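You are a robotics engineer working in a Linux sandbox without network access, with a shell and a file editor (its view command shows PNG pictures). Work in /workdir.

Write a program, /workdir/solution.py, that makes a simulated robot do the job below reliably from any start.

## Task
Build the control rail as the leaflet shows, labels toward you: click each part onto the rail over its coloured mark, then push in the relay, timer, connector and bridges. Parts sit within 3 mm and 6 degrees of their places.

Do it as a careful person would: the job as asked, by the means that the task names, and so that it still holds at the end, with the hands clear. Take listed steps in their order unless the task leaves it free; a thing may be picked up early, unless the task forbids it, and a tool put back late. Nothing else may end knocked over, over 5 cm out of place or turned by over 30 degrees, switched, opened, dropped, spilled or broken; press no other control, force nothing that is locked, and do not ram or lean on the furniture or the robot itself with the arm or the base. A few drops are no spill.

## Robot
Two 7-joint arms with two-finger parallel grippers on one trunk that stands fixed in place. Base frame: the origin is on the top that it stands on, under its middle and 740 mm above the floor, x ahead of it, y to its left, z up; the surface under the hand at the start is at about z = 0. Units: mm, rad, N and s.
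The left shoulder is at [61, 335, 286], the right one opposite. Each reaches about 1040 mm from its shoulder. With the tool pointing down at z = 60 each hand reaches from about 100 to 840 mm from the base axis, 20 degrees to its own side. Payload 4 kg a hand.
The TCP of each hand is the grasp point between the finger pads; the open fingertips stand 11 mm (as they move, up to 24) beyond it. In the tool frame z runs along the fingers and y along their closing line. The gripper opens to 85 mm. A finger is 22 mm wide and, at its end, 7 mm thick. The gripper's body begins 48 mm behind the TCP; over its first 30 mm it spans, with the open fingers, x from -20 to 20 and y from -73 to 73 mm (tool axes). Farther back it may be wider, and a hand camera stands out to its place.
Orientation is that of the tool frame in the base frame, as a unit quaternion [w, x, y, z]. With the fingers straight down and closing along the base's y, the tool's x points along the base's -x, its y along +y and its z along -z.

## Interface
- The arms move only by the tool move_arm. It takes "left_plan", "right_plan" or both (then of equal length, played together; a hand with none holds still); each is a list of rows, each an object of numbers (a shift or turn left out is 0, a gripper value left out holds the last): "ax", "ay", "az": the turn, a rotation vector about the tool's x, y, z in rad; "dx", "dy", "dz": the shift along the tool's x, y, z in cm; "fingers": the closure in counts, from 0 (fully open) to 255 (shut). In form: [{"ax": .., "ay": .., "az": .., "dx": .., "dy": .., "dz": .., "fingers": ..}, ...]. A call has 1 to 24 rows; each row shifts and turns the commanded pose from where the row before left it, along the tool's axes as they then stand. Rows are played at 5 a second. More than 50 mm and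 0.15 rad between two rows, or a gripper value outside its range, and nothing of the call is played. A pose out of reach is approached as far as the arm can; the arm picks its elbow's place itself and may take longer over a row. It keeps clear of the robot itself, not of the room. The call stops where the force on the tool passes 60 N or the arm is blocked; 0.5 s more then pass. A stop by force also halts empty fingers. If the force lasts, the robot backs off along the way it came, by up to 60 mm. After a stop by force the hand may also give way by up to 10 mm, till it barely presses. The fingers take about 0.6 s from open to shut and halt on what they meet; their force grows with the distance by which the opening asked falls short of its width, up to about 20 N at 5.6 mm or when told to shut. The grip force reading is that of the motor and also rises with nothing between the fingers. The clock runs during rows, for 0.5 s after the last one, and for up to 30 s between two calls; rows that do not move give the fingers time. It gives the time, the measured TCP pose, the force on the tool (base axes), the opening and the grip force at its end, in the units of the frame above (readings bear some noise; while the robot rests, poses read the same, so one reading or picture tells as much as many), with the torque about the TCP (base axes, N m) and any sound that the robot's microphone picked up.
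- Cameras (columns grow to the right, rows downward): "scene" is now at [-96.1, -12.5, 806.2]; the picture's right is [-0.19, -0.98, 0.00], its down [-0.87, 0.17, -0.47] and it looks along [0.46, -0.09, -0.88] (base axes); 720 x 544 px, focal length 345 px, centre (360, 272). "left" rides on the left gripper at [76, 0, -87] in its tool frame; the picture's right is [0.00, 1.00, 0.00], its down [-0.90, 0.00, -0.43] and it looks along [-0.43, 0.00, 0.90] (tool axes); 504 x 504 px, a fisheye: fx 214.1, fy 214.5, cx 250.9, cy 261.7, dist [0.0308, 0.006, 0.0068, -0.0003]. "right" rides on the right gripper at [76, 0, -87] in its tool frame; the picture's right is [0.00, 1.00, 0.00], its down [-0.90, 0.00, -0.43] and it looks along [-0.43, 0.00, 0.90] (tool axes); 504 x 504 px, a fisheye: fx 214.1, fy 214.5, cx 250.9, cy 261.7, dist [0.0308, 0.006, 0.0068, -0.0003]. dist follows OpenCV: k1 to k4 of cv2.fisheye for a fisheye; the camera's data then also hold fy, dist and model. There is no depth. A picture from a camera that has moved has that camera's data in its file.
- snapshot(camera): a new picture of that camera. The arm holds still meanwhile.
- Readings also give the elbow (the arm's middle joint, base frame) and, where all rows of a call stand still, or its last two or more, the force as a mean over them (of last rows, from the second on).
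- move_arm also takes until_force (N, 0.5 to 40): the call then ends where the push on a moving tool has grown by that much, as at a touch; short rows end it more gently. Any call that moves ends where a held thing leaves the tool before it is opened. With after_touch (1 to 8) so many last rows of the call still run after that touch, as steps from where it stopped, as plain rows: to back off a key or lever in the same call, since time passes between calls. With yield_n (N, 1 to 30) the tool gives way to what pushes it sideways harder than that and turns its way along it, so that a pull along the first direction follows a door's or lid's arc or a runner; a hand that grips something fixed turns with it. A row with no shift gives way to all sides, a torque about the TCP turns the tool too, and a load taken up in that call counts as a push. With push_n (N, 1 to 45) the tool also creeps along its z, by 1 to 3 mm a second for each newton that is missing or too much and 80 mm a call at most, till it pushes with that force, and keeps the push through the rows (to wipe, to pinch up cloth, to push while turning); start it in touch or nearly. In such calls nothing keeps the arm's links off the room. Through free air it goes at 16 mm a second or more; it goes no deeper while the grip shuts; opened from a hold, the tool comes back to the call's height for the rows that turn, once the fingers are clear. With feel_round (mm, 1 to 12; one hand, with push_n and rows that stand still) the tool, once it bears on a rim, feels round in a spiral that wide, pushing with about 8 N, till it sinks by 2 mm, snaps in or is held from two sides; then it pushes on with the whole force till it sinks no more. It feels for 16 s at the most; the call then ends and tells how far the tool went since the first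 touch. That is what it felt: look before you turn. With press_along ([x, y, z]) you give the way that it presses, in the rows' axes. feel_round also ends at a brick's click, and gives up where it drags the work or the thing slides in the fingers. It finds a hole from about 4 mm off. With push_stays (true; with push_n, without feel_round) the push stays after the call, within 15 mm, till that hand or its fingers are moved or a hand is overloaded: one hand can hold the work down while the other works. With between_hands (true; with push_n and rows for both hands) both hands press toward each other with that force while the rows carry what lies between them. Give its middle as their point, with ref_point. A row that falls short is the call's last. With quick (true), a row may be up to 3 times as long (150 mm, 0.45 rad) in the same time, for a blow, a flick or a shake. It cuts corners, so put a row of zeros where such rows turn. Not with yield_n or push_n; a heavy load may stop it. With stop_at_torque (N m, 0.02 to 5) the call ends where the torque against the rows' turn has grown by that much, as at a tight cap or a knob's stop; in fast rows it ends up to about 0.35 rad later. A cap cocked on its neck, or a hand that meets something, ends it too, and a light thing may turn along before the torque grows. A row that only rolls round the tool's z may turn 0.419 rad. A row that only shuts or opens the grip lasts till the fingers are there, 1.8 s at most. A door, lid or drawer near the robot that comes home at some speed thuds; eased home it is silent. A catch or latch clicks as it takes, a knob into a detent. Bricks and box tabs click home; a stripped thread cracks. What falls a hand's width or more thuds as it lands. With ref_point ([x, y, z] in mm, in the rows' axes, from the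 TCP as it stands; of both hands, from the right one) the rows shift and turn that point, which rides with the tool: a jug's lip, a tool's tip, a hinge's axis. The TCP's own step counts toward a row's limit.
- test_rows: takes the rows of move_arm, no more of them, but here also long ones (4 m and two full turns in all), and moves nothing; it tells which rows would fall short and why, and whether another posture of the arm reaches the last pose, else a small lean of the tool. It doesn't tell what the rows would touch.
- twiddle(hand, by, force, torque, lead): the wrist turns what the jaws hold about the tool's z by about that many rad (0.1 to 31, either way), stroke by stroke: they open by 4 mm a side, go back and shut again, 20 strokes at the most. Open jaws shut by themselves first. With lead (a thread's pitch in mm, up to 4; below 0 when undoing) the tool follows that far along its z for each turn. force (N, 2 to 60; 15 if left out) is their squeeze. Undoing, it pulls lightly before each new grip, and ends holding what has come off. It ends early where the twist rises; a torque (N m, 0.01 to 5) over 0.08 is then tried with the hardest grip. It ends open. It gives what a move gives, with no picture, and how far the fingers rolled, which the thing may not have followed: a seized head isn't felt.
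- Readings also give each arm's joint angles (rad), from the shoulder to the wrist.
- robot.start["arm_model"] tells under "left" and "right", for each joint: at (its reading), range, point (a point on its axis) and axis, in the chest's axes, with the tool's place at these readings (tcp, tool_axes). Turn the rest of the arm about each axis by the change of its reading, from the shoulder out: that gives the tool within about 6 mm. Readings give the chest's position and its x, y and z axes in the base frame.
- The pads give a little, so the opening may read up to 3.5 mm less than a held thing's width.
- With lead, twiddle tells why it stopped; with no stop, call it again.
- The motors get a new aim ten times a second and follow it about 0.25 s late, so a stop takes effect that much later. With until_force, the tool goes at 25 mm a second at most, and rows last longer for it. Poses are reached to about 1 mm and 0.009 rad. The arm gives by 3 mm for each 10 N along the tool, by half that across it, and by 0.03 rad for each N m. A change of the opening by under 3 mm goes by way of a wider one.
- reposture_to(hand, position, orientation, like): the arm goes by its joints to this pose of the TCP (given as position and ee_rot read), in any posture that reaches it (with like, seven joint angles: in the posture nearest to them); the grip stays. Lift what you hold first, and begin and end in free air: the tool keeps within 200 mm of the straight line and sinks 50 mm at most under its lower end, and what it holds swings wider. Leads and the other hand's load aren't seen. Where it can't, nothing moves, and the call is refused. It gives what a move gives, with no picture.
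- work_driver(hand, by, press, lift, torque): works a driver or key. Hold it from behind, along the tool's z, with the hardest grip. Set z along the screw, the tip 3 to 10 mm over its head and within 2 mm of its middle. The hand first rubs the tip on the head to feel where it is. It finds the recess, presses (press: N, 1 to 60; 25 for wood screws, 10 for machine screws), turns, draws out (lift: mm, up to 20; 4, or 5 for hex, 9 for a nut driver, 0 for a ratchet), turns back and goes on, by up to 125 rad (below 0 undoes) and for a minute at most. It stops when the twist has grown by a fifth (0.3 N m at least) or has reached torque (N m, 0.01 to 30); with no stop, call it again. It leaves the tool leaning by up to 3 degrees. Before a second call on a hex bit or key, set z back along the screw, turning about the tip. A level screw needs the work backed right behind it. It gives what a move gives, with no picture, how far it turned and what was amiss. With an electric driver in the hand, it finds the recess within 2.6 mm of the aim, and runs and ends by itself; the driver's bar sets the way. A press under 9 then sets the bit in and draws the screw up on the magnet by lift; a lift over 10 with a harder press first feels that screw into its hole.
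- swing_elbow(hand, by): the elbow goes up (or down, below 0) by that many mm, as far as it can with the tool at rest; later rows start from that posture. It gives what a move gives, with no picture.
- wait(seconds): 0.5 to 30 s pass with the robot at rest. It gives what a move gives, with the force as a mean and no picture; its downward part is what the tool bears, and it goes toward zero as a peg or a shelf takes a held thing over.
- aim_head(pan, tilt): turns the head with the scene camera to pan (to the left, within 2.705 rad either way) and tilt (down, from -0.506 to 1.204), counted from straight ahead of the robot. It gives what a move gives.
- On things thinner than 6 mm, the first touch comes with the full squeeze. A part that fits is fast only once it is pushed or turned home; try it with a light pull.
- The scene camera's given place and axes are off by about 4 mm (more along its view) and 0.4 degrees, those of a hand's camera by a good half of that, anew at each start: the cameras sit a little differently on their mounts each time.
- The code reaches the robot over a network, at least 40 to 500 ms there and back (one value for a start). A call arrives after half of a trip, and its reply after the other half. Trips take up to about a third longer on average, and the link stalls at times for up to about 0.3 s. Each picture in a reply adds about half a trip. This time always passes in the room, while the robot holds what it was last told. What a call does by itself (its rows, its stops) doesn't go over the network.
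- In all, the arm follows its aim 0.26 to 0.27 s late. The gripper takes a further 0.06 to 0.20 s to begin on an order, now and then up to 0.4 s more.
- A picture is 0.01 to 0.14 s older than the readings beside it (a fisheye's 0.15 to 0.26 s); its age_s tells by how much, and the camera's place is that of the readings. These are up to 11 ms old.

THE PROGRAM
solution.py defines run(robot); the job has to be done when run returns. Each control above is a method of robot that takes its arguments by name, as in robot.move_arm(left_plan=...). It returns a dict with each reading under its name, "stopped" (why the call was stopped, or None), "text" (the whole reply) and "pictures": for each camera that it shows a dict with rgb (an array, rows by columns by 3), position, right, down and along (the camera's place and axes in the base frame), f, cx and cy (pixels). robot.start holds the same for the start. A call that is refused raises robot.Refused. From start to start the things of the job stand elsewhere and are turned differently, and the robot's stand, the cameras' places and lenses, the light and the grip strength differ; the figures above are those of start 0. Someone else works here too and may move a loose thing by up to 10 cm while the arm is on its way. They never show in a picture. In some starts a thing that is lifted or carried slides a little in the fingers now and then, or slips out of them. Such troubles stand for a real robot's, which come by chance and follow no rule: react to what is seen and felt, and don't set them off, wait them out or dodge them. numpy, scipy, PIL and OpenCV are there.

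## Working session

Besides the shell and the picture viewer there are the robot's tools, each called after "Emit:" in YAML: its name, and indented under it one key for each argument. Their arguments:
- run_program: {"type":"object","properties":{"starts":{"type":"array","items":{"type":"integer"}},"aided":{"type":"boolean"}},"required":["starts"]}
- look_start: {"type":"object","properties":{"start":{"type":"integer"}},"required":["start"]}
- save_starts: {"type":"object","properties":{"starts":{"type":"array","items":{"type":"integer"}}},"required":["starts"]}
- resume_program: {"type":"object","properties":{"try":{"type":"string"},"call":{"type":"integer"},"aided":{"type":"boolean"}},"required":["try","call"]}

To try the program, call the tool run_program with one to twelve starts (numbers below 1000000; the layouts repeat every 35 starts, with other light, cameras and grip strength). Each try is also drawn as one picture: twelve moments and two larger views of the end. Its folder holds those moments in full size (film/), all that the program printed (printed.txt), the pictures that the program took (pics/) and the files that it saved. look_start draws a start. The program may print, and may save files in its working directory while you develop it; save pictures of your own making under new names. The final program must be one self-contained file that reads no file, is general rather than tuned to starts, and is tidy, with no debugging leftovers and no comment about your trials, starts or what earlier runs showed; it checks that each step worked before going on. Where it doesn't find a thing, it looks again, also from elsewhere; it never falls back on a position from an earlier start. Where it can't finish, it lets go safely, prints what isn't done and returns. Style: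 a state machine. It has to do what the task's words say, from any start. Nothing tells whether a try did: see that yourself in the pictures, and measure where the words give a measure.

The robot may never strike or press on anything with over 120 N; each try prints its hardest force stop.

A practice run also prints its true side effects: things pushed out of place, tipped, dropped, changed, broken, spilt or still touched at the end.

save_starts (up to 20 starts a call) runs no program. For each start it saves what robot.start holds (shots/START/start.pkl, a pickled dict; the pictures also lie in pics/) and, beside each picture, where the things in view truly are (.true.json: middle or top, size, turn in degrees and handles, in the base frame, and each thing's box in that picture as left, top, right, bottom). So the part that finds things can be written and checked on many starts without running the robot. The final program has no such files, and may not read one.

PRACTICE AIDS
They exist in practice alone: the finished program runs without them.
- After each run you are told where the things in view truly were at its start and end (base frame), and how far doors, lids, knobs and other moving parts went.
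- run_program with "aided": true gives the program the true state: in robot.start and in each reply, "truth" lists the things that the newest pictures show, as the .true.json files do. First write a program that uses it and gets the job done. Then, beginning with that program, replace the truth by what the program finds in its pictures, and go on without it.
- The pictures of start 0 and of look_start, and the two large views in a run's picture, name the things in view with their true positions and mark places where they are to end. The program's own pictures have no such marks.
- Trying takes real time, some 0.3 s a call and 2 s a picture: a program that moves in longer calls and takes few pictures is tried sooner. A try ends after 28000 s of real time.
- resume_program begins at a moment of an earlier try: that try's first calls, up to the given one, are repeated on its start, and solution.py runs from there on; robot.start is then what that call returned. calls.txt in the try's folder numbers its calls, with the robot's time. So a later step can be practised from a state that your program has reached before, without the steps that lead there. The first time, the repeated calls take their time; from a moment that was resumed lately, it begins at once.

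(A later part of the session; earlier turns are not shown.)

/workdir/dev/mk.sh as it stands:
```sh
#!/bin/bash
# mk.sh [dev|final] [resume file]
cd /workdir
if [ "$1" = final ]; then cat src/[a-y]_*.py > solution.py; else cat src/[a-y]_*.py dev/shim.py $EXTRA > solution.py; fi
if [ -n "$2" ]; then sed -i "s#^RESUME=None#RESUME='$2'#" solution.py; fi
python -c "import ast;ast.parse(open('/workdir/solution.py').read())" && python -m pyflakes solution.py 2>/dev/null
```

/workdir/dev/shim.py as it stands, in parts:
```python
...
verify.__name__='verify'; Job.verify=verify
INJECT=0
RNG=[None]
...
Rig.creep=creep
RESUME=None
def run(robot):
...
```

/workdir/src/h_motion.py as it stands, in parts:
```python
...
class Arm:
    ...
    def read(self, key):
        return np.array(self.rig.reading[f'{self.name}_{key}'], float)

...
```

```bash
cd /workdir; cat src/k_job.py
```

```text
# ---------------------------------------------------------------------------- the state machine

HAND_ROOM = Shape([box(44, 96, -SEAT, 60)], step=0)    # what has to be free round a part's place
RAIL_TRIES = [(0, 0), (-1.2, 0), (1.2, 0), (0, 1.5), (0, -1.5)]    # aims along and across the rail, for a part that sticks
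SNUG = .5    # a socket, which its latch does not centre, is aimed so much toward its neighbour
PLUG_TRIES = [(0, 0), (1.5, 0), (-1.5, 0), (0, 1.4), (0, -1.4), (3, 0), (-3, 0)]


def slip(a, b):
    """How far two poses of a held part differ across the hand camera's line of sight."""
    faces = a.shape.middle + np.r_[np.eye(3), -np.eye(3)] * a.shape.size / 2
    return abs((placed(a.pose, faces) - placed(b.pose, faces)) @ unit(np.cross((0, 1, 0), a.middle - CAMERA))).max()


class Job:
    """Each state is a method that returns the next one. A Setback leads to the state recover."""

    def __init__(self, robot):
        self.rig = Rig(robot)
        self.bench = self.lookout = self.planner = None
        self.rough_trays, self.views = [], []
        self.pick = self.arm = None     # the plan in progress and the arm at work
        self.lost_at = None             # where the bench is not as it was known
        self.found = []                 # the parts that the last search turned up
        self.reseats = 0
        self.plans = self.setbacks = self.searches = 0    # within the present step

    def run(self):
        state = self.find_room
        while state:
            try:
                state = state()
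            except Setback as setback:
                print(f'Setback: {setback}.')
                state = self.recover

    @property
    def step(self):
        return min(set(range(len(KIT) + 1)) - {part.step for part in self.bench.fitted})

    @property
    def goal(self):
        """The pose that the present step's part is to have."""
        board, fitted, step = self.bench.board.pose, self.bench.fitted, self.step
        if step >= len(ON_RAIL):
            _, hosts, seat = PLUGS[step - len(ON_RAIL)]
            return board @ pose(np.mean([local(board, fitted[i].pose[:3, 3]) for i in hosts], 0) + seat)
        return board @ pose((MARKS[step], 0, SEAT))

    @property
    def unlatched(self):
        """Whether fewer latches hold, going by the sounds, than parts with a latch are fitted."""
        return self.rig.snaps - self.rig.pops < sum(part.kind not in BRIDGES for part in self.bench.fitted)

    def check_load(self, arm):
        if abs(arm.gap - arm.width) > 3:
            raise Setback(f'the {arm.load.kind.name} has slipped from the grip')

    def check_grip(self, arm, view):
        """Makes sure that a held part sits in the hand as it should, and has not slid since it was first seen there."""
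        self.check_load(arm)
        seen, first = self.lookout.find_load(arm, view), arm.seen
        leeway = (2.1 if first else 3.2) * (1 + self.setbacks / 5)
        if slip(seen, first or arm.load) > leeway or first and seen.support * leeway < first.support:
            raise Setback(f'the {seen.kind.name} has slid in the hand')
        arm.seen = first or seen

    def check_board(self, view, held=()):
        if not self.bench.follow_board([view], held):
            self.lost_at = self.bench.board.middle
            raise Setback('the board is not where it was')

    # ----- getting to know the bench

    def find_room(self):
        for aim in (None, (0, 1.1), (.35, 1.), (-.35, 1.2)):
            if aim:
                self.rig.call('aim_head', pan=aim[0], tilt=aim[1])
            view = View((self.rig.robot.snapshot(camera='scene') if aim else self.rig.robot.start)['pictures']['scene'])
            board = find_board(view)
            if board is not None:
                board, _ = fit(BOARD, board, [view])
                table = find_table(view, board)
                self.bench = Bench(table, Thing(BOARD, board), [], find_leaflet(view, board, table))
                self.rough_trays, self.rig.room = find_trays(view, board), self.bench.tall
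                self.lookout, self.planner = Lookout(self.rig, self.bench), Planner(self.rig, self.bench)
                return self.calibrate
        print('The board was not found.')
        return self.let_go

    def calibrate(self):
        for arm in self.rig.arms:
            views = next(filter(None, (self.lookout.calibrate(arm, twist) for twist in (0, 20, -20, 40))), None)
            if not views:
                print(f'The {arm.name} camera could not be matched with the board.')
                return self.let_go
            self.views += views
        return self.survey

    def survey(self):
        bench = self.bench
        views, self.views = self.views + self.lookout.scan(bench.board.middle, 600, 195.), []
        bench.trays = fit_trays(self.rough_trays, views)
        bench.find_parts([bench.balance(view) for view in views],
                         [(bench.spots, VIVID, False), (bench.spots, KINDS, False), (bench.pockets, KINDS, False),
                          (bench.faint_spots, KINDS, False)])
        return self.plan

    def search(self):
        """Looks for the step's part: where it was lost, where something like it was seen, then everywhere."""
        bench, kind = self.bench, KIT[self.step]
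        leads = [lead for lead in bench.leads if lead.kind is kind]
        if self.lost_at is not None:
            views, self.lost_at = self.lookout.scan(self.lost_at, 170, 170., 3), None
        elif leads:
            lead = max(leads, key=lambda part: part.score)
            bench.leads.remove(lead)
            views = self.lookout.scan(lead.middle, 45, 125., 3)
        elif self.searches < 3:
            self.searches += 1
            bench.refuted = bench.refuted if self.searches < 3 else []
            views = self.lookout.scan(bench.board.middle, 750, 215. - 25 * self.searches, shift=27. * self.searches)
        else:
            print(f'The {kind.name} was not found.')
            return self.let_go
        bench.review(views)
        known = list(bench.loose)
        bench.find_parts(views, [(bench.spots, KINDS, False), (bench.spots, [kind], True), (bench.pockets, [kind], False),
                                 (bench.faint_spots, [kind], False), (bench.tops, [kind], False), (bench.tops, [kind], True)])
        self.found = [part for part in bench.loose if part not in known]
        return self.plan

    # ----- fetching a part

    def plan(self):
        """Chooses the next pick: of a part that lies on the step's place, of the step's part, or of one that hems it in."""
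        if self.unlatched and self.reseats < 4:
            return self.reseat
        self.plans += 1
        if self.step == len(KIT) or self.plans > 30:
            return self.let_go
        kind, goal, loose = KIT[self.step], self.goal, self.bench.loose
        parts = [part for part in loose if part.kind is kind]
        if not parts or kind in self.bench.missing() and not self.searches:
            return self.search
        in_the_way = [part for part in loose if Thing(HAND_ROOM, goal).distance(part.corners).min() < 0]
        crowd = [other for other in loose if any(0 < length(other.middle - part.middle) < 90 for part in parts)]
        urgent = [part for part in parts if part in in_the_way] or [part for part in parts if part in self.found]
        choices = [([part for part in in_the_way if part not in parts], True), (urgent, False), (parts, False), (crowd, True)]
        picks = (self.planner.pick(some, goal, aside) for some, aside in choices)
        self.pick = next(filter(None, picks), None)
        if not self.pick:
            self.lost_at = parts[self.setbacks % len(parts)].middle
            raise Setback(f'there is no way to pick up the {kind.name}')
        self.arm = self.pick.arm
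        return self.approach

    def approach(self):
        """Goes over the part and makes sure that it is still there."""
        arm, part, reach = self.arm, self.pick.part, self.pick.reach
        self.planner.failed.append((arm, reach.tool))
        if arm.gap < 80:
            self.rig.grip(arm, 85)
        self.rig.travel(arm, reach.hover, reach.joints)
        self.rig.rest(arm)
        before = part.corners
        if not self.bench.confirm(part, [self.lookout.look(arm)]) and self.bench.refute(part) != 3:
            self.bench.loose.remove(part)
            self.lost_at = part.middle
            raise Setback(f'the {part.kind.name} is not where it was')
        if length(part.corners - before).max() > 5:
            self.planner.failed.pop()
            return self.plan
        return self.grasp

    def grasp(self):
        rig, arm, part, grip = self.rig, self.arm, self.pick.part, self.pick.grip
        T = part.pose @ grip.tool
        way = way_out(T)
        tips = placed(T, [(x, 0, tip_reach(grip.opening)) for x in (-11, 11)])
        clear = pose(way * ((part.corners @ way).max() - (tips @ way).min() + 7)) @ T
        self.lost_at = part.middle
        rig.glide(arm, clear, gap=grip.opening, until_force=8)
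        rig.settle(arm, clear, 1.5)
        rig.creep(arm, pose(way * 3) @ T, 16, step=3, until_force=6)
        rig.glide(arm, T)
        rig.settle(arm, T, .9)
        rig.grip(arm, 0)
        least = max(grip.width - 7, 2) if self.pick.purpose == 'set_down' else grip.width - 4
        if not least < arm.gap < grip.span + 3:
            if self.bench.refute(part) > 1:
                self.bench.loose.remove(part)
            raise Setback(f'the fingers closed to {arm.gap:.0f} mm on the {part.kind.name}')
        self.bench.loose.remove(part)
        arm.load, arm.width, arm.seen = squeezed(Part(part.kind, inv(arm.tool) @ part.pose)), arm.gap, None
        self.lost_at = None
        if self.pick.purpose != 'set_down':
            self.check_grip(arm, self.lookout.look(arm))
        rig.withdraw(arm)
        self.check_load(arm)
        self.planner.failed.pop()
        return getattr(self, self.pick.purpose)

    def set_down(self):
        """Stands the held part on a free spot, from where it can be picked up better."""
        rig, arm = self.rig, self.arm
        reach = self.planner.setting_down(arm, arm.load, arm.width, self.goal)
        if not reach:
            raise Setback(f'there is no way to set the {arm.load.kind.name} down')
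        self.planner.failed.append((arm, reach.tool))
        rig.travel(arm, reach.hover, reach.joints)
        self.check_load(arm)
        if not rig.shift(arm, *offset(arm.tool, raised(reach.tool, 13)), until_force=5)['stopped']:
            rig.shift(arm, -24 * UP, step=1.2, until_force=2.5)
        self.check_load(arm)
        if (arm.tool - reach.tool)[2, 3] > 20:
            self.lost_at = reach.tool[:3, 3]
            raise Setback(f'something is in the way of the {arm.load.kind.name}')
        self.planner.failed.pop()
        self.planner.used.append(reach.tool[:3, 3])
        self.bench.loose.append(settled(arm.held))
        rig.grip(arm, arm.width + 12)
        arm.load = None
        rig.withdraw(arm)
        return self.plan if self.lost_at is None else self.search

    def hand_over(self):
        """Passes a bridge to the other hand, which takes it by its flat faces."""
        rig, giver, taker = self.rig, self.arm, self.rig.other(self.arm)
        meeting = self.planner.meeting(giver, giver.load, giver.width)
        if not meeting:
            raise Setback('there is no place to hand the bridge over')
        offer, take = meeting
        self.planner.failed.append((giver, offer.tool))
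        rig.travel(giver, offer.tool, offer.joints)
        rig.grip(taker, 26)
        rig.travel(taker, take.hover, take.joints, beside=True)
        self.check_grip(giver, self.lookout.look(giver))
        T = giver.tool @ inv(offer.tool) @ take.tool
        rig.glide(taker, T @ pose((0, 0, -18)), until_force=6)
        rig.creep(taker, T @ pose((0, 0, -2)), 9, step=3, until_force=4)
        rig.glide(taker, T)
        rig.settle(taker, T, .8)
        rig.grip(taker, 0)
        if not 6 < taker.gap < 11:
            raise Setback('the other hand missed the bridge')
        load = squeezed(Part(giver.load.kind, inv(taker.tool) @ giver.held.pose))
        rig.grip(giver, giver.width + 16)
        giver.load, taker.load, taker.width, taker.seen, self.arm = None, load, taker.gap, None, taker
        rig.glide(giver, giver.tool @ pose((0, 0, -25)), step=8)
        rig.glide(giver, giver.tool @ pose((0, 0, -70)))
        self.check_grip(taker, self.lookout.look(taker))
        taker.load = Part(load.kind, pose((taker.seen.middle - load.middle) * (1, 0, 1)) @ load.pose)
        self.planner.failed.pop()
        return self.carry

    # ----- fitting a part

    def sight(self):
        """Looks at the held part and the board. Gives the tool pose that seats the part."""
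        arm = self.arm
        view = self.lookout.look(arm)
        self.check_grip(arm, view)
        self.check_board(view, [arm.held])
        return min((self.goal @ twin @ inv(arm.load.pose) for twin in arm.load.kind.twins),
                   key=lambda T: angle_of(inv(arm.tool) @ T))

    def carry(self):
        """Takes the held part over its place."""
        arm = self.arm
        reach = self.planner.mounting(arm, arm.load, arm.width, self.goal)
        if not reach:
            raise Setback(f'the {arm.load.kind.name} cannot be fitted with this grip')
        self.planner.failed.append((arm, reach.tool))
        self.rig.travel(arm, reach.hover, reach.joints)
        self.rig.rest(arm)
        self.check_load(arm)
        self.planner.failed.pop()
        T = self.sight()
        if length((T - reach.tool)[:3, 3]) > 4 or angle_of(inv(T) @ reach.tool) > 4:
            raise Setback('the board has moved')
        self.rig.creep(arm, self.lead_in(4, 18) @ T, 26, until_force=6)
        self.rig.rest(arm)
        return self.insert

    def lead_in(self, gap, height):
        """The shift from a part's place to above it; on the rail, with a gap to its neighbour."""
        return pose(self.bench.board.pose[:3, 0] * gap * (self.step < len(ON_RAIL)) + UP * height)

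    def insert(self):
        """Presses the part home; where it sticks, tries again a little to the side."""
        arm, T = self.arm, self.sight()
        for x, y in RAIL_TRIES if self.step < len(ON_RAIL) else PLUG_TRIES:
            snug = SNUG * (arm.load.kind in SOCKETS)
            aim = pose(self.bench.board.pose[:3, :2] @ (x - snug, y)) @ T
            self.rig.glide(arm, self.lead_in(1.2 + snug, 14) @ aim)
            if self.press(aim):
                return self.release
            self.rig.shift(arm, UP * (14 - (arm.tool - T)[2, 3]), step=5, rest=1)
            self.check_grip(arm, self.lookout.look(arm))
        raise Setback(f'the {arm.load.kind.name} does not go in')

    def press(self, T):
        """Lowers the tool onto T in small steps, giving way to what pushes it aside. Tells whether the part is home."""
        rig, arm = self.rig, self.arm
        rig.shift(arm, np.zeros(3), rest=3)
        free, snaps, force = arm.read('force'), rig.snaps, np.zeros(3)
        for _ in range(30):
            move, turn = offset(arm.tool, T)
            error, drag, touching = length(move[:2]), length(force[:2]), force[2] > 2 or rig.snaps > snaps
            if drag > 3:
                aside = force * (1 - 1.5 / drag) / STIFFNESS
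            else:
                aside = move * min(.7, .9 / error) if error > .6 and drag < 1.8 and not touching else np.zeros(3)
            rig.shift(arm, (*aside[:2], -2), turn * (0 if touching else .6), rest=2)
            self.check_load(arm)
            force, height = arm.read('force') - free, (arm.tool - T)[2, 3]
            if height < -6 or force[2] > (13 if height > 7 else 7 if rig.snaps > snaps and height < 1.5 else 20):
                break
        rig.shift(arm, force / STIFFNESS * (.6, .6, .9))
        return rig.snaps > snaps or arm.load.kind in BRIDGES and height < 4

    def release(self):
        arm, part = self.arm, Part(self.arm.load.kind, self.goal)
        self.rig.grip(arm, arm.width + 6)
        part.step, arm.load = self.step, None
        self.bench.fitted.append(part)
        self.rig.withdraw(arm)
        self.rig.grip(arm, 85)
        return self.verify

    def verify(self):
        """Measures where a socket sits, and makes sure that the bridges, which do not click, are in their holes."""
        bench, part = self.bench, self.bench.fitted[-1]
        view = self.lookout.look(self.arm)
        self.check_board(view)
        T, support = fit(part.shape, part.pose, [view], bench.fitted[:-1], reach=(3, 2))
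        shift = local(part.pose, T[:3, 3])
        seen = support > .3 and length(shift) < 3.5
        if seen and part.kind in SOCKETS:
            part.pose = part.pose @ pose(shift * (.7, 0, 0))
        for bridge in [other for other in bench.fitted if other.kind in BRIDGES]:
            if colour_match(bridge.kind, bridge.pose, [view]) < -.1 or bridge is part and not seen:
                bench.fitted.remove(bridge)
                self.lost_at = bridge.middle
                raise Setback(f'the {bridge.kind.name} is not in its holes')
        self.plans = self.setbacks = self.searches = 0
        self.planner.failed, self.planner.used, bench.refuted = [], [], []
        return self.plan

    def reseat(self):
        """Presses on the fitted parts, the last one first, until every latch that let go has taken again."""
        rig, along = self.rig, self.bench.board.pose[:3, 0]
        self.reseats += 1
        for part in self.bench.fitted[::-1]:
            arm, reach = self.unlatched and self.planner.pressing(part) or (None, None)
            if arm:
                rig.grip(arm, 0)
                rig.travel(arm, reach.hover, reach.joints)
                rig.creep(arm, raised(reach.tool, 8), 26, until_force=6)
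                rig.shift(arm, -20 * UP, step=1.2, until_force=15)
                for way in (1, -2, 1) * (self.reseats > 1):
                    rig.shift(arm, along * way)
                rig.withdraw(arm)
                rig.grip(arm, 85)
        return self.plan

    # ----- setbacks and the end

    def recover(self):
        """Frees the hands. A part that is still held is set down, to be gripped anew."""
        rig = self.rig
        self.setbacks += 1
        if self.bench is None or self.setbacks > 14:
            return self.let_go
        for arm in rig.arms:
            if arm.load:
                rig.grip(arm, 0)
                arm.width = arm.gap
                if arm.gap < 1.5:
                    self.lost_at, arm.load = arm.tool[:3, 3], None
            if not arm.load and arm.read('grip_force') > 5:
                rig.grip(arm, arm.gap + 12)
        for arm in rig.arms:
            if not arm.load and length((arm.tool - rig.other(arm).tool)[:3, 3]) < 90:
                rig.shift(arm, -70 * arm.tool[:3, 2], step=12)
            rig.withdraw(arm)
        self.arm = next((arm for arm in rig.arms if arm.load), None)
        return self.set_down if self.arm else self.plan if self.lost_at is None else self.search

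    def let_go(self):
        """Lowers what is still held onto whatever is below it, and lifts the hands clear."""
        for arm in self.rig.arms:
            with contextlib.suppress(Setback):
                if arm.load:
                    self.rig.shift(arm, -UP * (arm.held.corners[:, 2].min() + 10), step=3, until_force=3)
                if arm.load or arm.read('grip_force') > 5:
                    self.rig.grip(arm, arm.gap + 12)
                    arm.load = None
                self.rig.withdraw(arm)
                if arm.tool[2, 3] < 150:
                    self.rig.shift(arm, 50 * UP)
        return self.report

    def report(self):
        fitted = self.bench.fitted if self.bench else []
        left = Counter(kind.name for kind in KIT) - Counter(part.kind.name for part in fitted)
        faults = ['not fitted: ' + ', '.join(left.elements())] * bool(left)
        faults += [f'the {part.kind.name} is off its mark' for part, mark in zip(fitted, MARKS)
                   if abs(local(self.bench.board.pose, part.pose[:3, 3])[0] - mark) > 3]
        faults += ['a latch has let go'] * bool(fitted and self.unlatched)
        print('Not done: ' + '; '.join(faults) + '.' if faults else 'The control rail is built.')


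def run(robot):
    Job(robot).run()
```

```bash
cd /workdir; cp -r src bak_src_2205; python - <<'E'
s=open('dev/shim.py').read()
a=s.index('INJECT=0'); b=s.index('RESUME=None')
open('dev/shim.py','w').write(s[:a]+s[b:])
E
grep -n INJECT dev/shim.py; dev/mk.sh dev; awk 'length>120' src/*.py | wc -l; ls runs | tail -3; df -h /workdir | tail -1; du -sh runs
```

```text
26
020_start30
020_start31
020_start5
/dev/vda        252G  4.5G   77G   6% /
2.7G	runs
```

Emit:
run_program:
  starts: [43,48,54,57,61,63,64,67,68,69,41,47]
  aided: true

```text
start 43: the program ran to its end; ended at 1335 s after 867 calls; force stops 0; side effects: none; picture: runs/021_start43/film.png
truly, at the start (base frame, mm): red bridge middle [177.0, 49.0, 5.0], turned -85.0 degrees; red bridge middle [477.0, 70.0, 5.0], turned 169.0 degrees; blue bridge middle [339.0, 281.0, 5.0], turned 106.0 degrees; power supply middle [415.0, -305.0, 28.0], turned -175.0 degrees; circuit breaker middle [369.0, -607.0, 32.0], turned 166.0 degrees; black relay socket middle [454.0, -594.0, 14.0], turned -81.0 degrees; teal timer socket middle [390.0, -488.0, 18.0], turned -91.0 degrees; grey rail terminal middle [206.0, 294.0, 23.0], turned 160.0 degrees; grey rail terminal middle [119.0, 75.0, 23.0], turned 77.0 degrees; grey rail terminal middle [442.0, 291.0, 23.0], turned -87.0 degrees; grey rail terminal middle [543.0, 126.0, 23.0], turned 105.0 degrees; blue rail terminal middle [412.0, -135.0, 23.0], turned 161.0 degrees; blue rail terminal middle [114.0, 207.0, 23.0], turned 103.0 degrees; green rail terminal middle [127.0, -75.0, 23.0], turned 2.0 degrees; green rail terminal middle [453.0, -32.0, 23.0], turned -69.0 degrees; end stop middle [256.0, 272.0, 19.0], turned -50.0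 degrees
truly, at the end (base frame, mm): red bridge middle [311.0, -185.0, 62.0], turned 90.0 degrees; red bridge middle [310.0, -209.0, 62.0], turned -90.0 degrees; blue bridge middle [311.0, -234.0, 62.0], turned 90.0 degrees; power supply middle [310.0, -88.0, 42.0], turned -90.0 degrees; circuit breaker middle [310.0, -118.0, 45.0], turned -90.0 degrees; black relay socket middle [310.0, -138.0, 28.0], turned -90.0 degrees; teal timer socket middle [310.0, -160.0, 28.0], turned -90.0 degrees; grey rail terminal middle [310.0, -215.0, 37.0], turned 90.0 degrees; grey rail terminal middle [310.0, -203.0, 37.0], turned 89.0 degrees; grey rail terminal middle [310.0, -178.0, 37.0], turned -90.0 degrees; grey rail terminal middle [310.0, -190.0, 37.0], turned -90.0 degrees; blue rail terminal middle [310.0, -228.0, 37.0], turned 90.0 degrees; blue rail terminal middle [310.0, -240.0, 37.0], turned 90.0 degrees; green rail terminal middle [310.0, -265.0, 37.0], turned 89.0 degrees; green rail terminal middle [310.0, -252.0, 37.0], turned -90.0 degrees; end stop middle [310.0, -276.0, 33.0], turned -91.0 degrees
The control rail is built.
sim 1335 s, cpu 85 s, calls 867, views 125

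start 48: the program ran to its end; ended at 1616 s after 980 calls; force stops 1, the hardest at 60 N; side effects: none; picture: runs/021_start48/film.png
truly, at the start (base frame, mm): red bridge middle [111.0, -22.0, 5.0], turned 171.0 degrees; red bridge middle [151.0, 29.0, 5.0], turned -123.0 degrees; blue bridge middle [195.0, 158.0, 5.0], turned 55.0 degrees; power supply middle [428.0, -72.0, 28.0], turned 76.0 degrees; circuit breaker middle [100.0, -191.0, 32.0], turned -126.0 degrees; black relay socket middle [504.0, -468.0, 14.0], turned 123.0 degrees; teal timer socket middle [480.0, -399.0, 14.0], turned -36.0 degrees; grey rail terminal middle [408.0, 290.0, 27.0], turned -90.0 degrees; grey rail terminal middle [148.0, 217.0, 23.0], turned -89.0 degrees; grey rail terminal middle [174.0, 367.0, 23.0], turned -20.0 degrees; grey rail terminal middle [345.0, 358.0, 23.0], turned -135.0 degrees; blue rail terminal middle [428.0, 51.0, 23.0], turned 125.0 degrees; blue rail terminal middle [602.0, 242.0, 23.0], turned -105.0 degrees; green rail terminal middle [132.0, 285.0, 23.0], turned 0.0 degrees; green rail terminal middle [495.0, 238.0, 23.0], turned 152.0 degrees; end stop middle [210.0, 86.0, 19.0], turned -95.0 degrees
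truly, at the end (base frame, mm): red bridge middle [310.0, -109.0, 62.0], turned -90.0 degrees; red bridge middle [311.0, -84.0, 62.0], turned 90.0 degrees; blue bridge middle [311.0, -134.0, 62.0], turned 90.0 degrees; power supply middle [310.0, 12.0, 42.0], turned -90.0 degrees; circuit breaker middle [310.0, -18.0, 45.0], turned -90.0 degrees; black relay socket middle [310.0, -38.0, 28.0], turned -90.0 degrees; teal timer socket middle [310.0, -61.0, 28.0], turned 90.0 degrees; grey rail terminal middle [310.0, -78.0, 37.0], turned -90.0 degrees; grey rail terminal middle [310.0, -103.0, 37.0], turned -91.0 degrees; grey rail terminal middle [310.0, -115.0, 37.0], turned 90.0 degrees; grey rail terminal middle [310.0, -90.0, 37.0], turned -90.0 degrees; blue rail terminal middle [310.0, -140.0, 37.0], turned 90.0 degrees; blue rail terminal middle [310.0, -128.0, 37.0], turned -90.0 degrees; green rail terminal middle [310.0, -165.0, 37.0], turned -90.0 degrees; green rail terminal middle [310.0, -152.0, 37.0], turned 90.0 degrees; end stop middle [310.0, -176.0, 33.0], turned -90.0 degrees
approach 503: the right arm finds no way to [132. 285. 112.]
carry 539: the green terminal has slid in the hand
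carry 755: the red bridge has slid in the hand
grasp 812: the fingers closed to 16 mm on the red bridge
set_down 846: the red bridge has slipped from the grip
The control rail is built.
sim 1616 s, cpu 110 s, calls 975, views 141

start 54: the program ran to its end; ended at 1766 s after 916 calls; force stops 0; side effects: rail terminal on the floor; picture: runs/021_start54/film.png
truly, at the start (base frame, mm): red bridge middle [197.0, -138.0, 5.0], turned 145.0 degrees; red bridge middle [215.0, -76.0, 5.0], turned -93.0 degrees; blue bridge middle [92.0, 170.0, 5.0], turned -127.0 degrees; power supply middle [479.0, -428.0, 28.0], turned 114.0 degrees; circuit breaker middle [464.0, -500.0, 32.0], turned -18.0 degrees; black relay socket middle [385.0, -450.0, 18.0], turned -90.0 degrees; teal timer socket middle [148.0, -307.0, 14.0], turned -154.0 degrees; grey rail terminal middle [456.0, 251.0, 23.0], turned -97.0 degrees; grey rail terminal middle [55.0, 99.0, 23.0], turned -138.0 degrees; grey rail terminal middle [145.0, 68.0, 23.0], turned -34.0 degrees; grey rail terminal middle [358.0, 331.0, 23.0], turned 59.0 degrees; blue rail terminal middle [134.0, -62.0, 23.0], turned 6.0 degrees; blue rail terminal middle [322.0, 190.0, 27.0], turned -90.0 degrees; green rail terminal middle [491.0, 133.0, 23.0], turned -14.0 degrees; green rail terminal middle [437.0, -62.0, 23.0], turned 127.0 degrees; end stop middle [168.0, -50.0, 19.0], turned -5.0 degrees
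truly, at the end (base frame, mm): red bridge middle [197.0, -138.0, 5.0], turned 145.0 degrees; red bridge middle [215.0, -76.0, 5.0], turned -93.0 degrees; blue bridge middle [92.0, 170.0, 5.0], turned -127.0 degrees; power supply middle [310.0, -88.0, 42.0], turned -90.0 degrees; circuit breaker middle [310.0, -118.0, 45.0], turned -90.0 degrees; black relay socket middle [310.0, -138.0, 28.0], turned -90.0 degrees; teal timer socket middle [310.0, -160.0, 28.0], turned 90.0 degrees; grey rail terminal middle [310.0, -178.0, 37.0], turned -90.0 degrees; grey rail terminal middle [310.0, -215.0, 37.0], turned -90.0 degrees; grey rail terminal middle [310.0, -203.0, 37.0], turned -91.0 degrees; grey rail terminal middle [310.0, -190.0, 37.0], turned 90.0 degrees; blue rail terminal middle [310.0, -228.0, 37.0], turned 90.0 degrees; blue rail terminal middle [310.0, -240.0, 37.0], turned -90.0 degrees; green rail terminal middle [310.0, -252.0, 37.0], turned 90.0 degrees; green rail terminal middle [-664.0, 141.0, -734.0], turned -72.0 degrees; end stop middle [168.0, -50.0, 19.0], turned -5.0 degrees
grasp 82: the right hand was stopped on its way up: stoppe
grasp 128: the right hand was stopped on its way up: stoppe
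grasp 323: the grey terminal has slipped from the grip
insert 578: the green terminal has slid in the hand
grasp 637: the left hand was stopped on its way up: stopped
carry 665: the left arm was stopped: stopped (left hand): t
approach 823: the green terminal is not where it was
The green terminal was not found.
Not done: not fitted: green terminal, end stop, relay, timer, connector, red bridge, red bridge, blue bridge.
sim 1766 s, cpu 292 s, calls 916, views 184

start 57: the program ran to its end; ended at 1523 s after 936 calls; force stops 0; side effects: none; picture: runs/021_start57/film.png
truly, at the start (base frame, mm): red bridge middle [215.0, -72.0, 5.0], turned -101.0 degrees; red bridge middle [239.0, 296.0, 5.0], turned -62.0 degrees; blue bridge middle [279.0, 253.0, 5.0], turned -81.0 degrees; power supply middle [393.0, -426.0, 32.0], turned -85.0 degrees; circuit breaker middle [222.0, -364.0, 32.0], turned -24.0 degrees; black relay socket middle [121.0, -468.0, 14.0], turned -36.0 degrees; teal timer socket middle [437.0, -221.0, 14.0], turned -78.0 degrees; grey rail terminal middle [539.0, 51.0, 23.0], turned 119.0 degrees; grey rail terminal middle [216.0, -8.0, 23.0], turned -172.0 degrees; grey rail terminal middle [158.0, -109.0, 23.0], turned 26.0 degrees; grey rail terminal middle [429.0, -158.0, 23.0], turned -161.0 degrees; blue rail terminal middle [73.0, 163.0, 23.0], turned 46.0 degrees; blue rail terminal middle [373.0, 326.0, 23.0], turned 150.0 degrees; green rail terminal middle [74.0, -69.0, 23.0], turned -117.0 degrees; green rail terminal middle [155.0, -198.0, 23.0], turned -26.0 degrees; end stop middle [396.0, 276.0, 19.0], turned 89.0 degrees
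truly, at the end (base frame, mm): red bridge middle [310.0, -185.0, 62.0], turned 90.0 degrees; red bridge middle [310.0, -209.0, 62.0], turned -91.0 degrees; blue bridge middle [311.0, -234.0, 62.0], turned 90.0 degrees; power supply middle [310.0, -88.0, 42.0], turned -90.0 degrees; circuit breaker middle [310.0, -118.0, 45.0], turned -90.0 degrees; black relay socket middle [310.0, -138.0, 28.0], turned 90.0 degrees; teal timer socket middle [310.0, -161.0, 28.0], turned -90.0 degrees; grey rail terminal middle [310.0, -215.0, 37.0], turned -89.0 degrees; grey rail terminal middle [310.0, -190.0, 37.0], turned -90.0 degrees; grey rail terminal middle [310.0, -178.0, 37.0], turned 90.0 degrees; grey rail terminal middle [310.0, -203.0, 37.0], turned -90.0 degrees; blue rail terminal middle [310.0, -240.0, 37.0], turned 90.0 degrees; blue rail terminal middle [310.0, -228.0, 37.0], turned 90.0 degrees; green rail terminal middle [310.0, -252.0, 37.0], turned -91.0 degrees; green rail terminal middle [310.0, -265.0, 37.0], turned -90.0 degrees; end stop middle [310.0, -276.0, 33.0], turned 90.0 degrees
The control rail is built.
sim 1523 s, cpu 95 s, calls 936, views 129

start 61: the program ran to its end; ended at 1538 s after 996 calls; force stops 0; side effects: none; picture: runs/021_start61/film.png
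truly, at the start (base frame, mm): red bridge middle [462.0, 77.0, 5.0], turned 82.0 degrees; red bridge middle [396.0, -54.0, 5.0], turned -113.0 degrees; blue bridge middle [444.0, 15.0, 5.0], turned -148.0 degrees; power supply middle [433.0, -517.0, 28.0], turned 157.0 degrees; circuit breaker middle [133.0, -254.0, 32.0], turned 6.0 degrees; black relay socket middle [421.0, -226.0, 14.0], turned 143.0 degrees; teal timer socket middle [357.0, -542.0, 14.0], turned -56.0 degrees; grey rail terminal middle [322.0, 352.0, 6.0], turned -81.0 degrees; grey rail terminal middle [524.0, 336.0, 23.0], turned 23.0 degrees; grey rail terminal middle [408.0, 182.0, 27.0], turned -90.0 degrees; grey rail terminal middle [454.0, -57.0, 23.0], turned 119.0 degrees; blue rail terminal middle [408.0, 254.0, 27.0], turned -90.0 degrees; blue rail terminal middle [525.0, 244.0, 23.0], turned 174.0 degrees; green rail terminal middle [168.0, 250.0, 23.0], turned -79.0 degrees; green rail terminal middle [61.0, 139.0, 23.0], turned -117.0 degrees; end stop middle [572.0, 294.0, 19.0], turned -20.0 degrees
truly, at the end (base frame, mm): red bridge middle [310.0, -109.0, 62.0], turned 90.0 degrees; red bridge middle [311.0, -84.0, 62.0], turned 90.0 degrees; blue bridge middle [310.0, -133.0, 62.0], turned 90.0 degrees; power supply middle [310.0, 12.0, 42.0], turned -90.0 degrees; circuit breaker middle [310.0, -18.0, 45.0], turned -90.0 degrees; black relay socket middle [310.0, -38.0, 28.0], turned -90.0 degrees; teal timer socket middle [310.0, -61.0, 28.0], turned 90.0 degrees; grey rail terminal middle [310.0, -115.0, 37.0], turned -90.0 degrees; grey rail terminal middle [310.0, -78.0, 37.0], turned 90.0 degrees; grey rail terminal middle [310.0, -103.0, 37.0], turned -91.0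 degrees; grey rail terminal middle [310.0, -90.0, 37.0], turned 90.0 degrees; blue rail terminal middle [310.0, -127.0, 37.0], turned -90.0 degrees; blue rail terminal middle [310.0, -140.0, 37.0], turned 90.0 degrees; green rail terminal middle [310.0, -165.0, 37.0], turned -90.0 degrees; green rail terminal middle [310.0, -152.0, 37.0], turned 90.0 degrees; end stop middle [310.0, -176.0, 33.0], turned -90.0 degrees
approach 107: the left arm finds no way to [ 138. -253.  110.]
grasp 171: the fingers closed to 0 mm on the black socket
approach 273: the grey terminal is not where it was
carry 298: the left arm was stopped: stopped (left hand): t
insert 609: the green terminal has slid in the hand
grasp 868: the right hand was stopped on its way up: stoppe
The control rail is built.
sim 1538 s, cpu 183 s, calls 991, views 150

start 63: the program ran to its end; ended at 365 s after 165 calls; force stops 0; side effects: none; picture: runs/021_start63/film.png
truly, at the start (base frame, mm): red bridge middle [99.0, 215.0, 5.0], turned 62.0 degrees; red bridge middle [212.0, -161.0, 5.0], turned 166.0 degrees; blue bridge middle [444.0, -54.0, 5.0], turned -18.0 degrees; power supply middle [436.0, -241.0, 28.0], turned 79.0 degrees; circuit breaker middle [162.0, -350.0, 32.0], turned -74.0 degrees; black relay socket middle [438.0, -142.0, 14.0], turned -133.0 degrees; teal timer socket middle [175.0, -280.0, 14.0], turned -87.0 degrees; grey rail terminal middle [121.0, 9.0, 23.0], turned 46.0 degrees; grey rail terminal middle [613.0, 116.0, 23.0], turned 39.0 degrees; grey rail terminal middle [119.0, 116.0, 23.0], turned -155.0 degrees; grey rail terminal middle [167.0, 102.0, 23.0], turned -166.0 degrees; blue rail terminal middle [216.0, 269.0, 23.0],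 turned -78.0 degrees; blue rail terminal middle [97.0, -38.0, 23.0], turned 88.0 degrees; green rail terminal middle [564.0, 265.0, 23.0], turned 83.0 degrees; green rail terminal middle [322.0, 118.0, 27.0], turned -90.0 degrees; end stop middle [530.0, 95.0, 19.0], turned -4.0 degrees
truly, at the end (base frame, mm): red bridge middle [99.0, 215.0, 5.0], turned 62.0 degrees; red bridge middle [212.0, -161.0, 5.0], turned 166.0 degrees; blue bridge middle [444.0, -54.0, 5.0], turned -18.0 degrees; power supply middle [143.0, -140.0, 20.0], turned 151.0 degrees; circuit breaker middle [162.0, -350.0, 32.0], turned -74.0 degrees; black relay socket middle [439.0, -146.0, 14.0], turned -126.0 degrees; teal timer socket middle [175.0, -280.0, 14.0], turned -87.0 degrees; grey rail terminal middle [121.0, 9.0, 23.0], turned 46.0 degrees; grey rail terminal middle [613.0, 116.0, 23.0], turned 39.0 degrees; grey rail terminal middle [119.0, 116.0, 23.0], turned -155.0 degrees; grey rail terminal middle [167.0, 102.0, 23.0], turned -166.0 degrees; blue rail terminal middle [216.0, 269.0, 23.0], turned -78.0 degrees; blue rail terminal middle [97.0, -38.0, 23.0], turned 88.0 degrees; green rail terminal middle [564.0, 265.0, 23.0], turned 83.0 degrees; green rail terminal middle [322.0, 118.0, 27.0], turned -90.0 degrees; end stop middle [530.0, 95.0, 19.0], turned -4.0 degrees
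carry 79: the right arm was stopped: stopped (right hand):
set_down 134: the left arm finds no way to [199. -89. 149.]
set_down 136: the left arm finds no way to [529. 203. 149.]
set_down 138: the left arm finds no way to [399. 297. 149.]
set_down 140: the left arm finds no way to [474. 282. 149.]
set_down 142: the left arm finds no way to [459. 327. 149.]
set_down 144: the left arm finds no way to [399. 357. 149.]
set_down 146: the left arm finds no way to [529. 353. 149.]
Not done: not fitted: power supply, breaker, black socket, teal socket, grey terminal, grey terminal, grey terminal, grey terminal, blue terminal, blue terminal, green terminal, green terminal, end stop, relay, timer, connector, red bridge, red bridge, blue bridge.
sim 365 s, cpu 86 s, calls 165, views 30

start 64: the program ran to its end; ended at 1495 s after 1029 calls; force stops 0; side effects: none; picture: runs/021_start64/film.png
truly, at the start (base frame, mm): red bridge middle [93.0, 22.0, 5.0], turned -36.0 degrees; red bridge middle [192.0, -145.0, 5.0], turned 140.0 degrees; blue bridge middle [198.0, 37.0, 5.0], turned 122.0 degrees; power supply middle [445.0, -268.0, 28.0], turned -14.0 degrees; circuit breaker middle [562.0, -526.0, 32.0], turned -158.0 degrees; black relay socket middle [173.0, -435.0, 14.0], turned -7.0 degrees; teal timer socket middle [448.0, -189.0, 14.0], turned 59.0 degrees; grey rail terminal middle [375.0, 3.0, 23.0], turned -95.0 degrees; grey rail terminal middle [441.0, -11.0, 23.0], turned -111.0 degrees; grey rail terminal middle [511.0, 248.0, 23.0], turned 52.0 degrees; grey rail terminal middle [126.0, 219.0, 23.0], turned -88.0 degrees; blue rail terminal middle [115.0, 84.0, 23.0], turned -89.0 degrees; blue rail terminal middle [377.0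, 271.0, 23.0], turned -149.0 degrees; green rail terminal middle [203.0, 256.0, 23.0], turned -89.0 degrees; green rail terminal middle [183.0, 85.0, 23.0], turned -115.0 degrees; end stop middle [422.0, -98.0, 19.0], turned 147.0 degrees
truly, at the end (base frame, mm): red bridge middle [310.0, -209.0, 62.0], turned 90.0 degrees; red bridge middle [311.0, -185.0, 62.0], turned 90.0 degrees; blue bridge middle [310.0, -234.0, 62.0], turned 90.0 degrees; power supply middle [310.0, -88.0, 42.0], turned -90.0 degrees; circuit breaker middle [310.0, -118.0, 45.0], turned -90.0 degrees; black relay socket middle [311.0, -138.0, 28.0], turned -90.0 degrees; teal timer socket middle [310.0, -161.0, 28.0], turned 90.0 degrees; grey rail terminal middle [310.0, -178.0, 37.0], turned -90.0 degrees; grey rail terminal middle [310.0, -190.0, 37.0], turned -90.0 degrees; grey rail terminal middle [310.0, -203.0, 37.0], turned -90.0 degrees; grey rail terminal middle [310.0, -215.0, 37.0], turned -90.0 degrees; blue rail terminal middle [310.0, -240.0, 37.0], turned 90.0 degrees; blue rail terminal middle [310.0, -227.0, 37.0], turned 90.0 degrees; green rail terminal middle [310.0, -265.0, 37.0], turned -90.0 degrees; green rail terminal middle [310.0, -252.0, 37.0], turned -90.0 degrees; end stop middle [310.0, -276.0, 33.0], turned 90.0 degrees
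insert 131: the breaker has slid in the hand
grasp 206: the fingers closed to 0 mm on the black socket
carry 504: the blue terminal has slid in the hand
carry 600: the green terminal has slid in the hand
carry 621: the green terminal has slid in the hand
approach 779: the left arm finds no way to [ 165. -365.  110.]
The control rail is built.
sim 1495 s, cpu 95 s, calls 1024, views 145

start 67: the program ran to its end; ended at 1742 s after 1025 calls; force stops 0; side effects: none; picture: runs/021_start67/film.png
truly, at the start (base frame, mm): red bridge middle [142.0, 259.0, 5.0], turned -50.0 degrees; red bridge middle [415.0, 77.0, 5.0], turned 66.0 degrees; blue bridge middle [400.0, 138.0, 5.0], turned 94.0 degrees; power supply middle [471.0, -336.0, 28.0], turned 62.0 degrees; circuit breaker middle [319.0, -376.0, 36.0], turned -95.0 degrees; black relay socket middle [164.0, -123.0, 14.0], turned 61.0 degrees; teal timer socket middle [486.0, -442.0, 14.0], turned 58.0 degrees; grey rail terminal middle [215.0, 403.0, 23.0], turned 147.0 degrees; grey rail terminal middle [103.0, 88.0, 23.0], turned 38.0 degrees; grey rail terminal middle [559.0, 294.0, 23.0], turned 159.0 degrees; grey rail terminal middle [430.0, -4.0, 23.0], turned 18.0 degrees; blue rail terminal middle [387.0, 424.0, 23.0], turned -105.0 degrees; blue rail terminal middle [460.0, 235.0, 23.0], turned -176.0 degrees; green rail terminal middle [145.0, 198.0, 23.0], turned 108.0 degrees; green rail terminal middle [178.0, 79.0, 23.0], turned 50.0 degrees; end stop middle [143.0, 308.0, 19.0], turned -118.0 degrees
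truly, at the end (base frame, mm): red bridge middle [310.0, -58.0, 62.0], turned 90.0 degrees; red bridge middle [310.0, -34.0, 62.0], turned 90.0 degrees; blue bridge middle [310.0, -84.0, 62.0], turned 90.0 degrees; power supply middle [310.0, 62.0, 42.0], turned -90.0 degrees; circuit breaker middle [310.0, 32.0, 45.0], turned -90.0 degrees; black relay socket middle [310.0, 12.0, 28.0], turned -89.0 degrees; teal timer socket middle [310.0, -11.0, 28.0], turned 90.0 degrees; grey rail terminal middle [310.0, -65.0, 37.0], turned 90.0 degrees; grey rail terminal middle [310.0, -40.0, 37.0], turned 90.0 degrees; grey rail terminal middle [310.0, -53.0, 37.0], turned -90.0 degrees; grey rail terminal middle [310.0, -28.0, 37.0], turned 90.0 degrees; blue rail terminal middle [310.0, -90.0, 37.0], turned 90.0 degrees; blue rail terminal middle [310.0, -77.0, 37.0], turned 90.0 degrees; green rail terminal middle [310.0, -115.0, 37.0], turned 90.0 degrees; green rail terminal middle [310.0, -102.0, 37.0], turned 90.0 degrees; end stop middle [310.0, -126.0, 33.0], turned 90.0 degrees
insert 138: the breaker has slid in the hand
carry 202: the black socket has slid in the hand
grasp 849: the fingers closed to 16 mm on the red bridge
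The control rail is built.
sim 1742 s, cpu 154 s, calls 1025, views 146

start 68: the program ran to its end; ended at 1570 s after 976 calls; force stops 0; side effects: none; picture: runs/021_start68/film.png
truly, at the start (base frame, mm): red bridge middle [265.0, 374.0, 5.0], turned 53.0 degrees; red bridge middle [486.0, 349.0, 5.0], turned 6.0 degrees; blue bridge middle [463.0, -8.0, 5.0], turned -48.0 degrees; power supply middle [385.0, -292.0, 32.0], turned -90.0 degrees; circuit breaker middle [163.0, -339.0, 32.0], turned 72.0 degrees; black relay socket middle [159.0, -77.0, 14.0], turned 132.0 degrees; teal timer socket middle [470.0, -486.0, 14.0], turned -164.0 degrees; grey rail terminal middle [144.0, 295.0, 23.0], turned 12.0 degrees; grey rail terminal middle [146.0, 0.0, 23.0], turned 140.0 degrees; grey rail terminal middle [377.0, 430.0, 23.0], turned -149.0 degrees; grey rail terminal middle [218.0, -24.0, 23.0], turned 177.0 degrees; blue rail terminal middle [483.0, 279.0, 23.0], turned -18.0 degrees; blue rail terminal middle [436.0, 420.0, 23.0], turned 131.0 degrees; green rail terminal middle [449.0, 52.0, 23.0], turned -80.0 degrees; green rail terminal middle [126.0, 92.0, 23.0], turned -83.0 degrees; end stop middle [424.0, -106.0, 19.0], turned -26.0 degrees
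truly, at the end (base frame, mm): red bridge middle [311.0, -109.0, 62.0], turned 90.0 degrees; red bridge middle [310.0, -85.0, 62.0], turned 90.0 degrees; blue bridge middle [311.0, -134.0, 62.0], turned 90.0 degrees; power supply middle [310.0, 12.0, 42.0], turned -90.0 degrees; circuit breaker middle [310.0, -18.0, 45.0], turned -91.0 degrees; black relay socket middle [310.0, -38.0, 28.0], turned -90.0 degrees; teal timer socket middle [310.0, -61.0, 28.0], turned -90.0 degrees; grey rail terminal middle [310.0, -115.0, 37.0], turned -90.0 degrees; grey rail terminal middle [310.0, -90.0, 37.0], turned 89.0 degrees; grey rail terminal middle [310.0, -103.0, 37.0], turned 90.0 degrees; grey rail terminal middle [310.0, -78.0, 37.0], turned 90.0 degrees; blue rail terminal middle [310.0, -128.0, 37.0], turned -90.0 degrees; blue rail terminal middle [310.0, -140.0, 37.0], turned 90.0 degrees; green rail terminal middle [310.0, -152.0, 37.0], turned -90.0 degrees; green rail terminal middle [310.0, -165.0, 37.0], turned -90.0 degrees; end stop middle [310.0, -176.0, 33.0], turned -91.0 degrees
approach 256: the grey terminal is not where it was
approach 272: the grey terminal is not where it was
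approach 288: the grey terminal is not where it was
approach 416: the right arm finds no way to [141. 296. 112.]
The control rail is built.
sim 1570 s, cpu 162 s, calls 971, views 145

start 69: the program ran to its end; ended at 1407 s after 955 calls; force stops 0; side effects: none; picture: runs/021_start69/film.png
truly, at the start (base frame, mm): red bridge middle [156.0, 245.0, 5.0], turned 178.0 degrees; red bridge middle [383.0, 333.0, 5.0], turned 180.0 degrees; blue bridge middle [282.0, 366.0, 5.0], turned -143.0 degrees; power supply middle [385.0, -292.0, 32.0], turned -90.0 degrees; circuit breaker middle [420.0, -180.0, 32.0], turned 174.0 degrees; black relay socket middle [121.0, -243.0, 14.0], turned -178.0 degrees; teal timer socket middle [507.0, -367.0, 14.0], turned 42.0 degrees; grey rail terminal middle [430.0, 43.0, 23.0], turned -46.0 degrees; grey rail terminal middle [210.0, 357.0, 23.0], turned -142.0 degrees; grey rail terminal middle [513.0, 185.0, 23.0], turned 118.0 degrees; grey rail terminal middle [158.0, -50.0, 23.0], turned -145.0 degrees; blue rail terminal middle [552.0, 268.0, 23.0], turned -176.0 degrees; blue rail terminal middle [161.0, 100.0, 23.0], turned -56.0 degrees; green rail terminal middle [436.0, 371.0, 23.0], turned 98.0 degrees; green rail terminal middle [50.0, 115.0, 23.0], turned 3.0 degrees; end stop middle [462.0, -96.0, 19.0], turned -157.0 degrees
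truly, at the end (base frame, mm): red bridge middle [310.0, -109.0, 62.0], turned 90.0 degrees; red bridge middle [310.0, -84.0, 62.0], turned 90.0 degrees; blue bridge middle [310.0, -134.0, 62.0], turned 90.0 degrees; power supply middle [310.0, 12.0, 42.0], turned -90.0 degrees; circuit breaker middle [310.0, -18.0, 45.0], turned -90.0 degrees; black relay socket middle [310.0, -39.0, 28.0], turned 90.0 degrees; teal timer socket middle [310.0, -61.0, 28.0], turned 90.0 degrees; grey rail terminal middle [310.0, -78.0, 37.0], turned -90.0 degrees; grey rail terminal middle [310.0, -115.0, 37.0], turned -89.0 degrees; grey rail terminal middle [310.0, -90.0, 37.0], turned 90.0 degrees; grey rail terminal middle [310.0, -103.0, 37.0], turned -90.0 degrees; blue rail terminal middle [310.0, -128.0, 37.0], turned 90.0 degrees; blue rail terminal middle [310.0, -140.0, 37.0], turned -90.0 degrees; green rail terminal middle [310.0, -152.0, 37.0], turned 91.0 degrees; green rail terminal middle [310.0, -165.0, 37.0], turned -91.0 degrees; end stop middle [310.0, -176.0, 33.0], turned -90.0 degrees
The control rail is built.
sim 1406 s, cpu 103 s, calls 955, views 131

start 41: the program ran to its end; ended at 3232 s after 1458 calls; force stops 0; side effects: none; picture: runs/021_start41/film.png
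truly, at the start (base frame, mm): red bridge middle [446.0, -31.0, 5.0], turned -166.0 degrees; red bridge middle [515.0, 216.0, 5.0], turned 62.0 degrees; blue bridge middle [105.0, 86.0, 5.0], turned 169.0 degrees; power supply middle [539.0, -523.0, 28.0], turned -175.0 degrees; circuit breaker middle [391.0, -607.0, 32.0], turned 74.0 degrees; black relay socket middle [159.0, -410.0, 14.0], turned 5.0 degrees; teal timer socket middle [428.0, -236.0, 14.0], turned -15.0 degrees; grey rail terminal middle [139.0, -136.0, 23.0], turned 87.0 degrees; grey rail terminal middle [249.0, 274.0, 23.0], turned -68.0 degrees; grey rail terminal middle [174.0, 32.0, 23.0], turned -165.0 degrees; grey rail terminal middle [398.0, 258.0, 23.0], turned -38.0 degrees; blue rail terminal middle [429.0, -126.0, 23.0], turned -111.0 degrees; blue rail terminal middle [217.0, 191.0, 23.0], turned 29.0 degrees; green rail terminal middle [556.0, 133.0, 23.0], turned -40.0 degrees; green rail terminal middle [200.0, -141.0, 23.0], turned 153.0 degrees; end stop middle [412.0, -78.0, 19.0], turned 96.0 degrees
truly, at the end (base frame, mm): red bridge middle [378.0, 288.0, 5.0], turned 82.0 degrees; red bridge middle [310.0, -184.0, 62.0], turned 90.0 degrees; blue bridge middle [105.0, 86.0, 5.0], turned 169.0 degrees; power supply middle [310.0, -88.0, 42.0], turned -90.0 degrees; circuit breaker middle [310.0, -118.0, 45.0], turned -90.0 degrees; black relay socket middle [310.0, -138.0, 28.0], turned 90.0 degrees; teal timer socket middle [310.0, -161.0, 28.0], turned 90.0 degrees; grey rail terminal middle [310.0, -190.0, 37.0], turned -90.0 degrees; grey rail terminal middle [310.0, -215.0, 37.0], turned -90.0 degrees; grey rail terminal middle [310.0, -203.0, 37.0], turned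 -90.0 degrees; grey rail terminal middle [310.0, -178.0, 37.0], turned -90.0 degrees; blue rail terminal middle [310.0, -227.0, 37.0], turned -90.0 degrees; blue rail terminal middle [310.0, -240.0, 37.0], turned -90.0 degrees; green rail terminal middle [310.0, -265.0, 37.0], turned -90.0 degrees; green rail terminal middle [310.0, -252.0, 37.0], turned -90.0 degrees; end stop middle [310.0, -276.0, 33.0], turned 90.0 degrees
grasp 77: the fingers closed to 0 mm on the power supply
carry 273: the grey terminal has slid in the hand
carry 790: the left arm was stopped: stopped (left hand): t
grasp 1038: the left hand was stopped on its way up: stopped
set_down 1442: the red bridge has slipped from the grip
Not done: not fitted: red bridge, blue bridge.
sim 3232 s, cpu 771 s, calls 1458, views 165

start 47: the program ran to its end; ended at 1623 s after 1057 calls; force stops 0; side effects: none; picture: runs/021_start47/film.png
truly, at the start (base frame, mm): red bridge middle [72.0, 191.0, 5.0], turned -77.0 degrees; red bridge middle [137.0, 270.0, 5.0], turned -162.0 degrees; blue bridge middle [337.0, 105.0, 5.0], turned 73.0 degrees; power supply middle [421.0, -102.0, 28.0], turned -9.0 degrees; circuit breaker middle [466.0, -364.0, 32.0], turned -3.0 degrees; black relay socket middle [139.0, -129.0, 14.0], turned -144.0 degrees; teal timer socket middle [217.0, -514.0, 14.0], turned -68.0 degrees; grey rail terminal middle [309.0, 419.0, 23.0], turned -53.0 degrees; grey rail terminal middle [99.0, 109.0, 23.0], turned 21.0 degrees; grey rail terminal middle [513.0, 177.0, 23.0], turned -17.0 degrees; grey rail terminal middle [169.0, 86.0, 23.0], turned -88.0 degrees; blue rail terminal middle [248.0, 359.0, 23.0], turned 131.0 degrees; blue rail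 terminal middle [533.0, 322.0, 23.0], turned -57.0 degrees; green rail terminal middle [199.0, -23.0, 23.0], turned -154.0 degrees; green rail terminal middle [152.0, 201.0, 23.0], turned 175.0 degrees; end stop middle [449.0, 22.0, 19.0], turned 134.0 degrees
truly, at the end (base frame, mm): red bridge middle [310.0, -84.0, 62.0], turned 90.0 degrees; red bridge middle [310.0, -108.0, 62.0], turned 90.0 degrees; blue bridge middle [310.0, -134.0, 62.0], turned 90.0 degrees; power supply middle [310.0, 12.0, 42.0], turned -90.0 degrees; circuit breaker middle [310.0, -18.0, 45.0], turned -90.0 degrees; black relay socket middle [310.0, -38.0, 28.0], turned -90.0 degrees; teal timer socket middle [310.0, -60.0, 28.0], turned 90.0 degrees; grey rail terminal middle [310.0, -115.0, 37.0], turned -90.0 degrees; grey rail terminal middle [310.0, -90.0, 37.0], turned -90.0 degrees; grey rail terminal middle [310.0, -103.0, 37.0], turned -90.0 degrees; grey rail terminal middle [310.0, -78.0, 37.0], turned -90.0 degrees; blue rail terminal middle [310.0, -128.0, 37.0], turned -90.0 degrees; blue rail terminal middle [310.0, -140.0, 37.0], turned -90.0 degrees; green rail terminal middle [310.0, -152.0, 37.0], turned -90.0 degrees; green rail terminal middle [310.0, -165.0, 37.0], turned 89.0 degrees; end stop middle [310.0, -176.0, 33.0], turned 90.0 degrees
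carry 209: the teal socket has slid in the hand
carry 376: the grey terminal has slid in the hand
carry 432: the blue terminal has slid in the hand
set_down 434: the blue terminal has slipped from the grip
The control rail is built.
sim 1622 s, cpu 127 s, calls 1057, views 144
```

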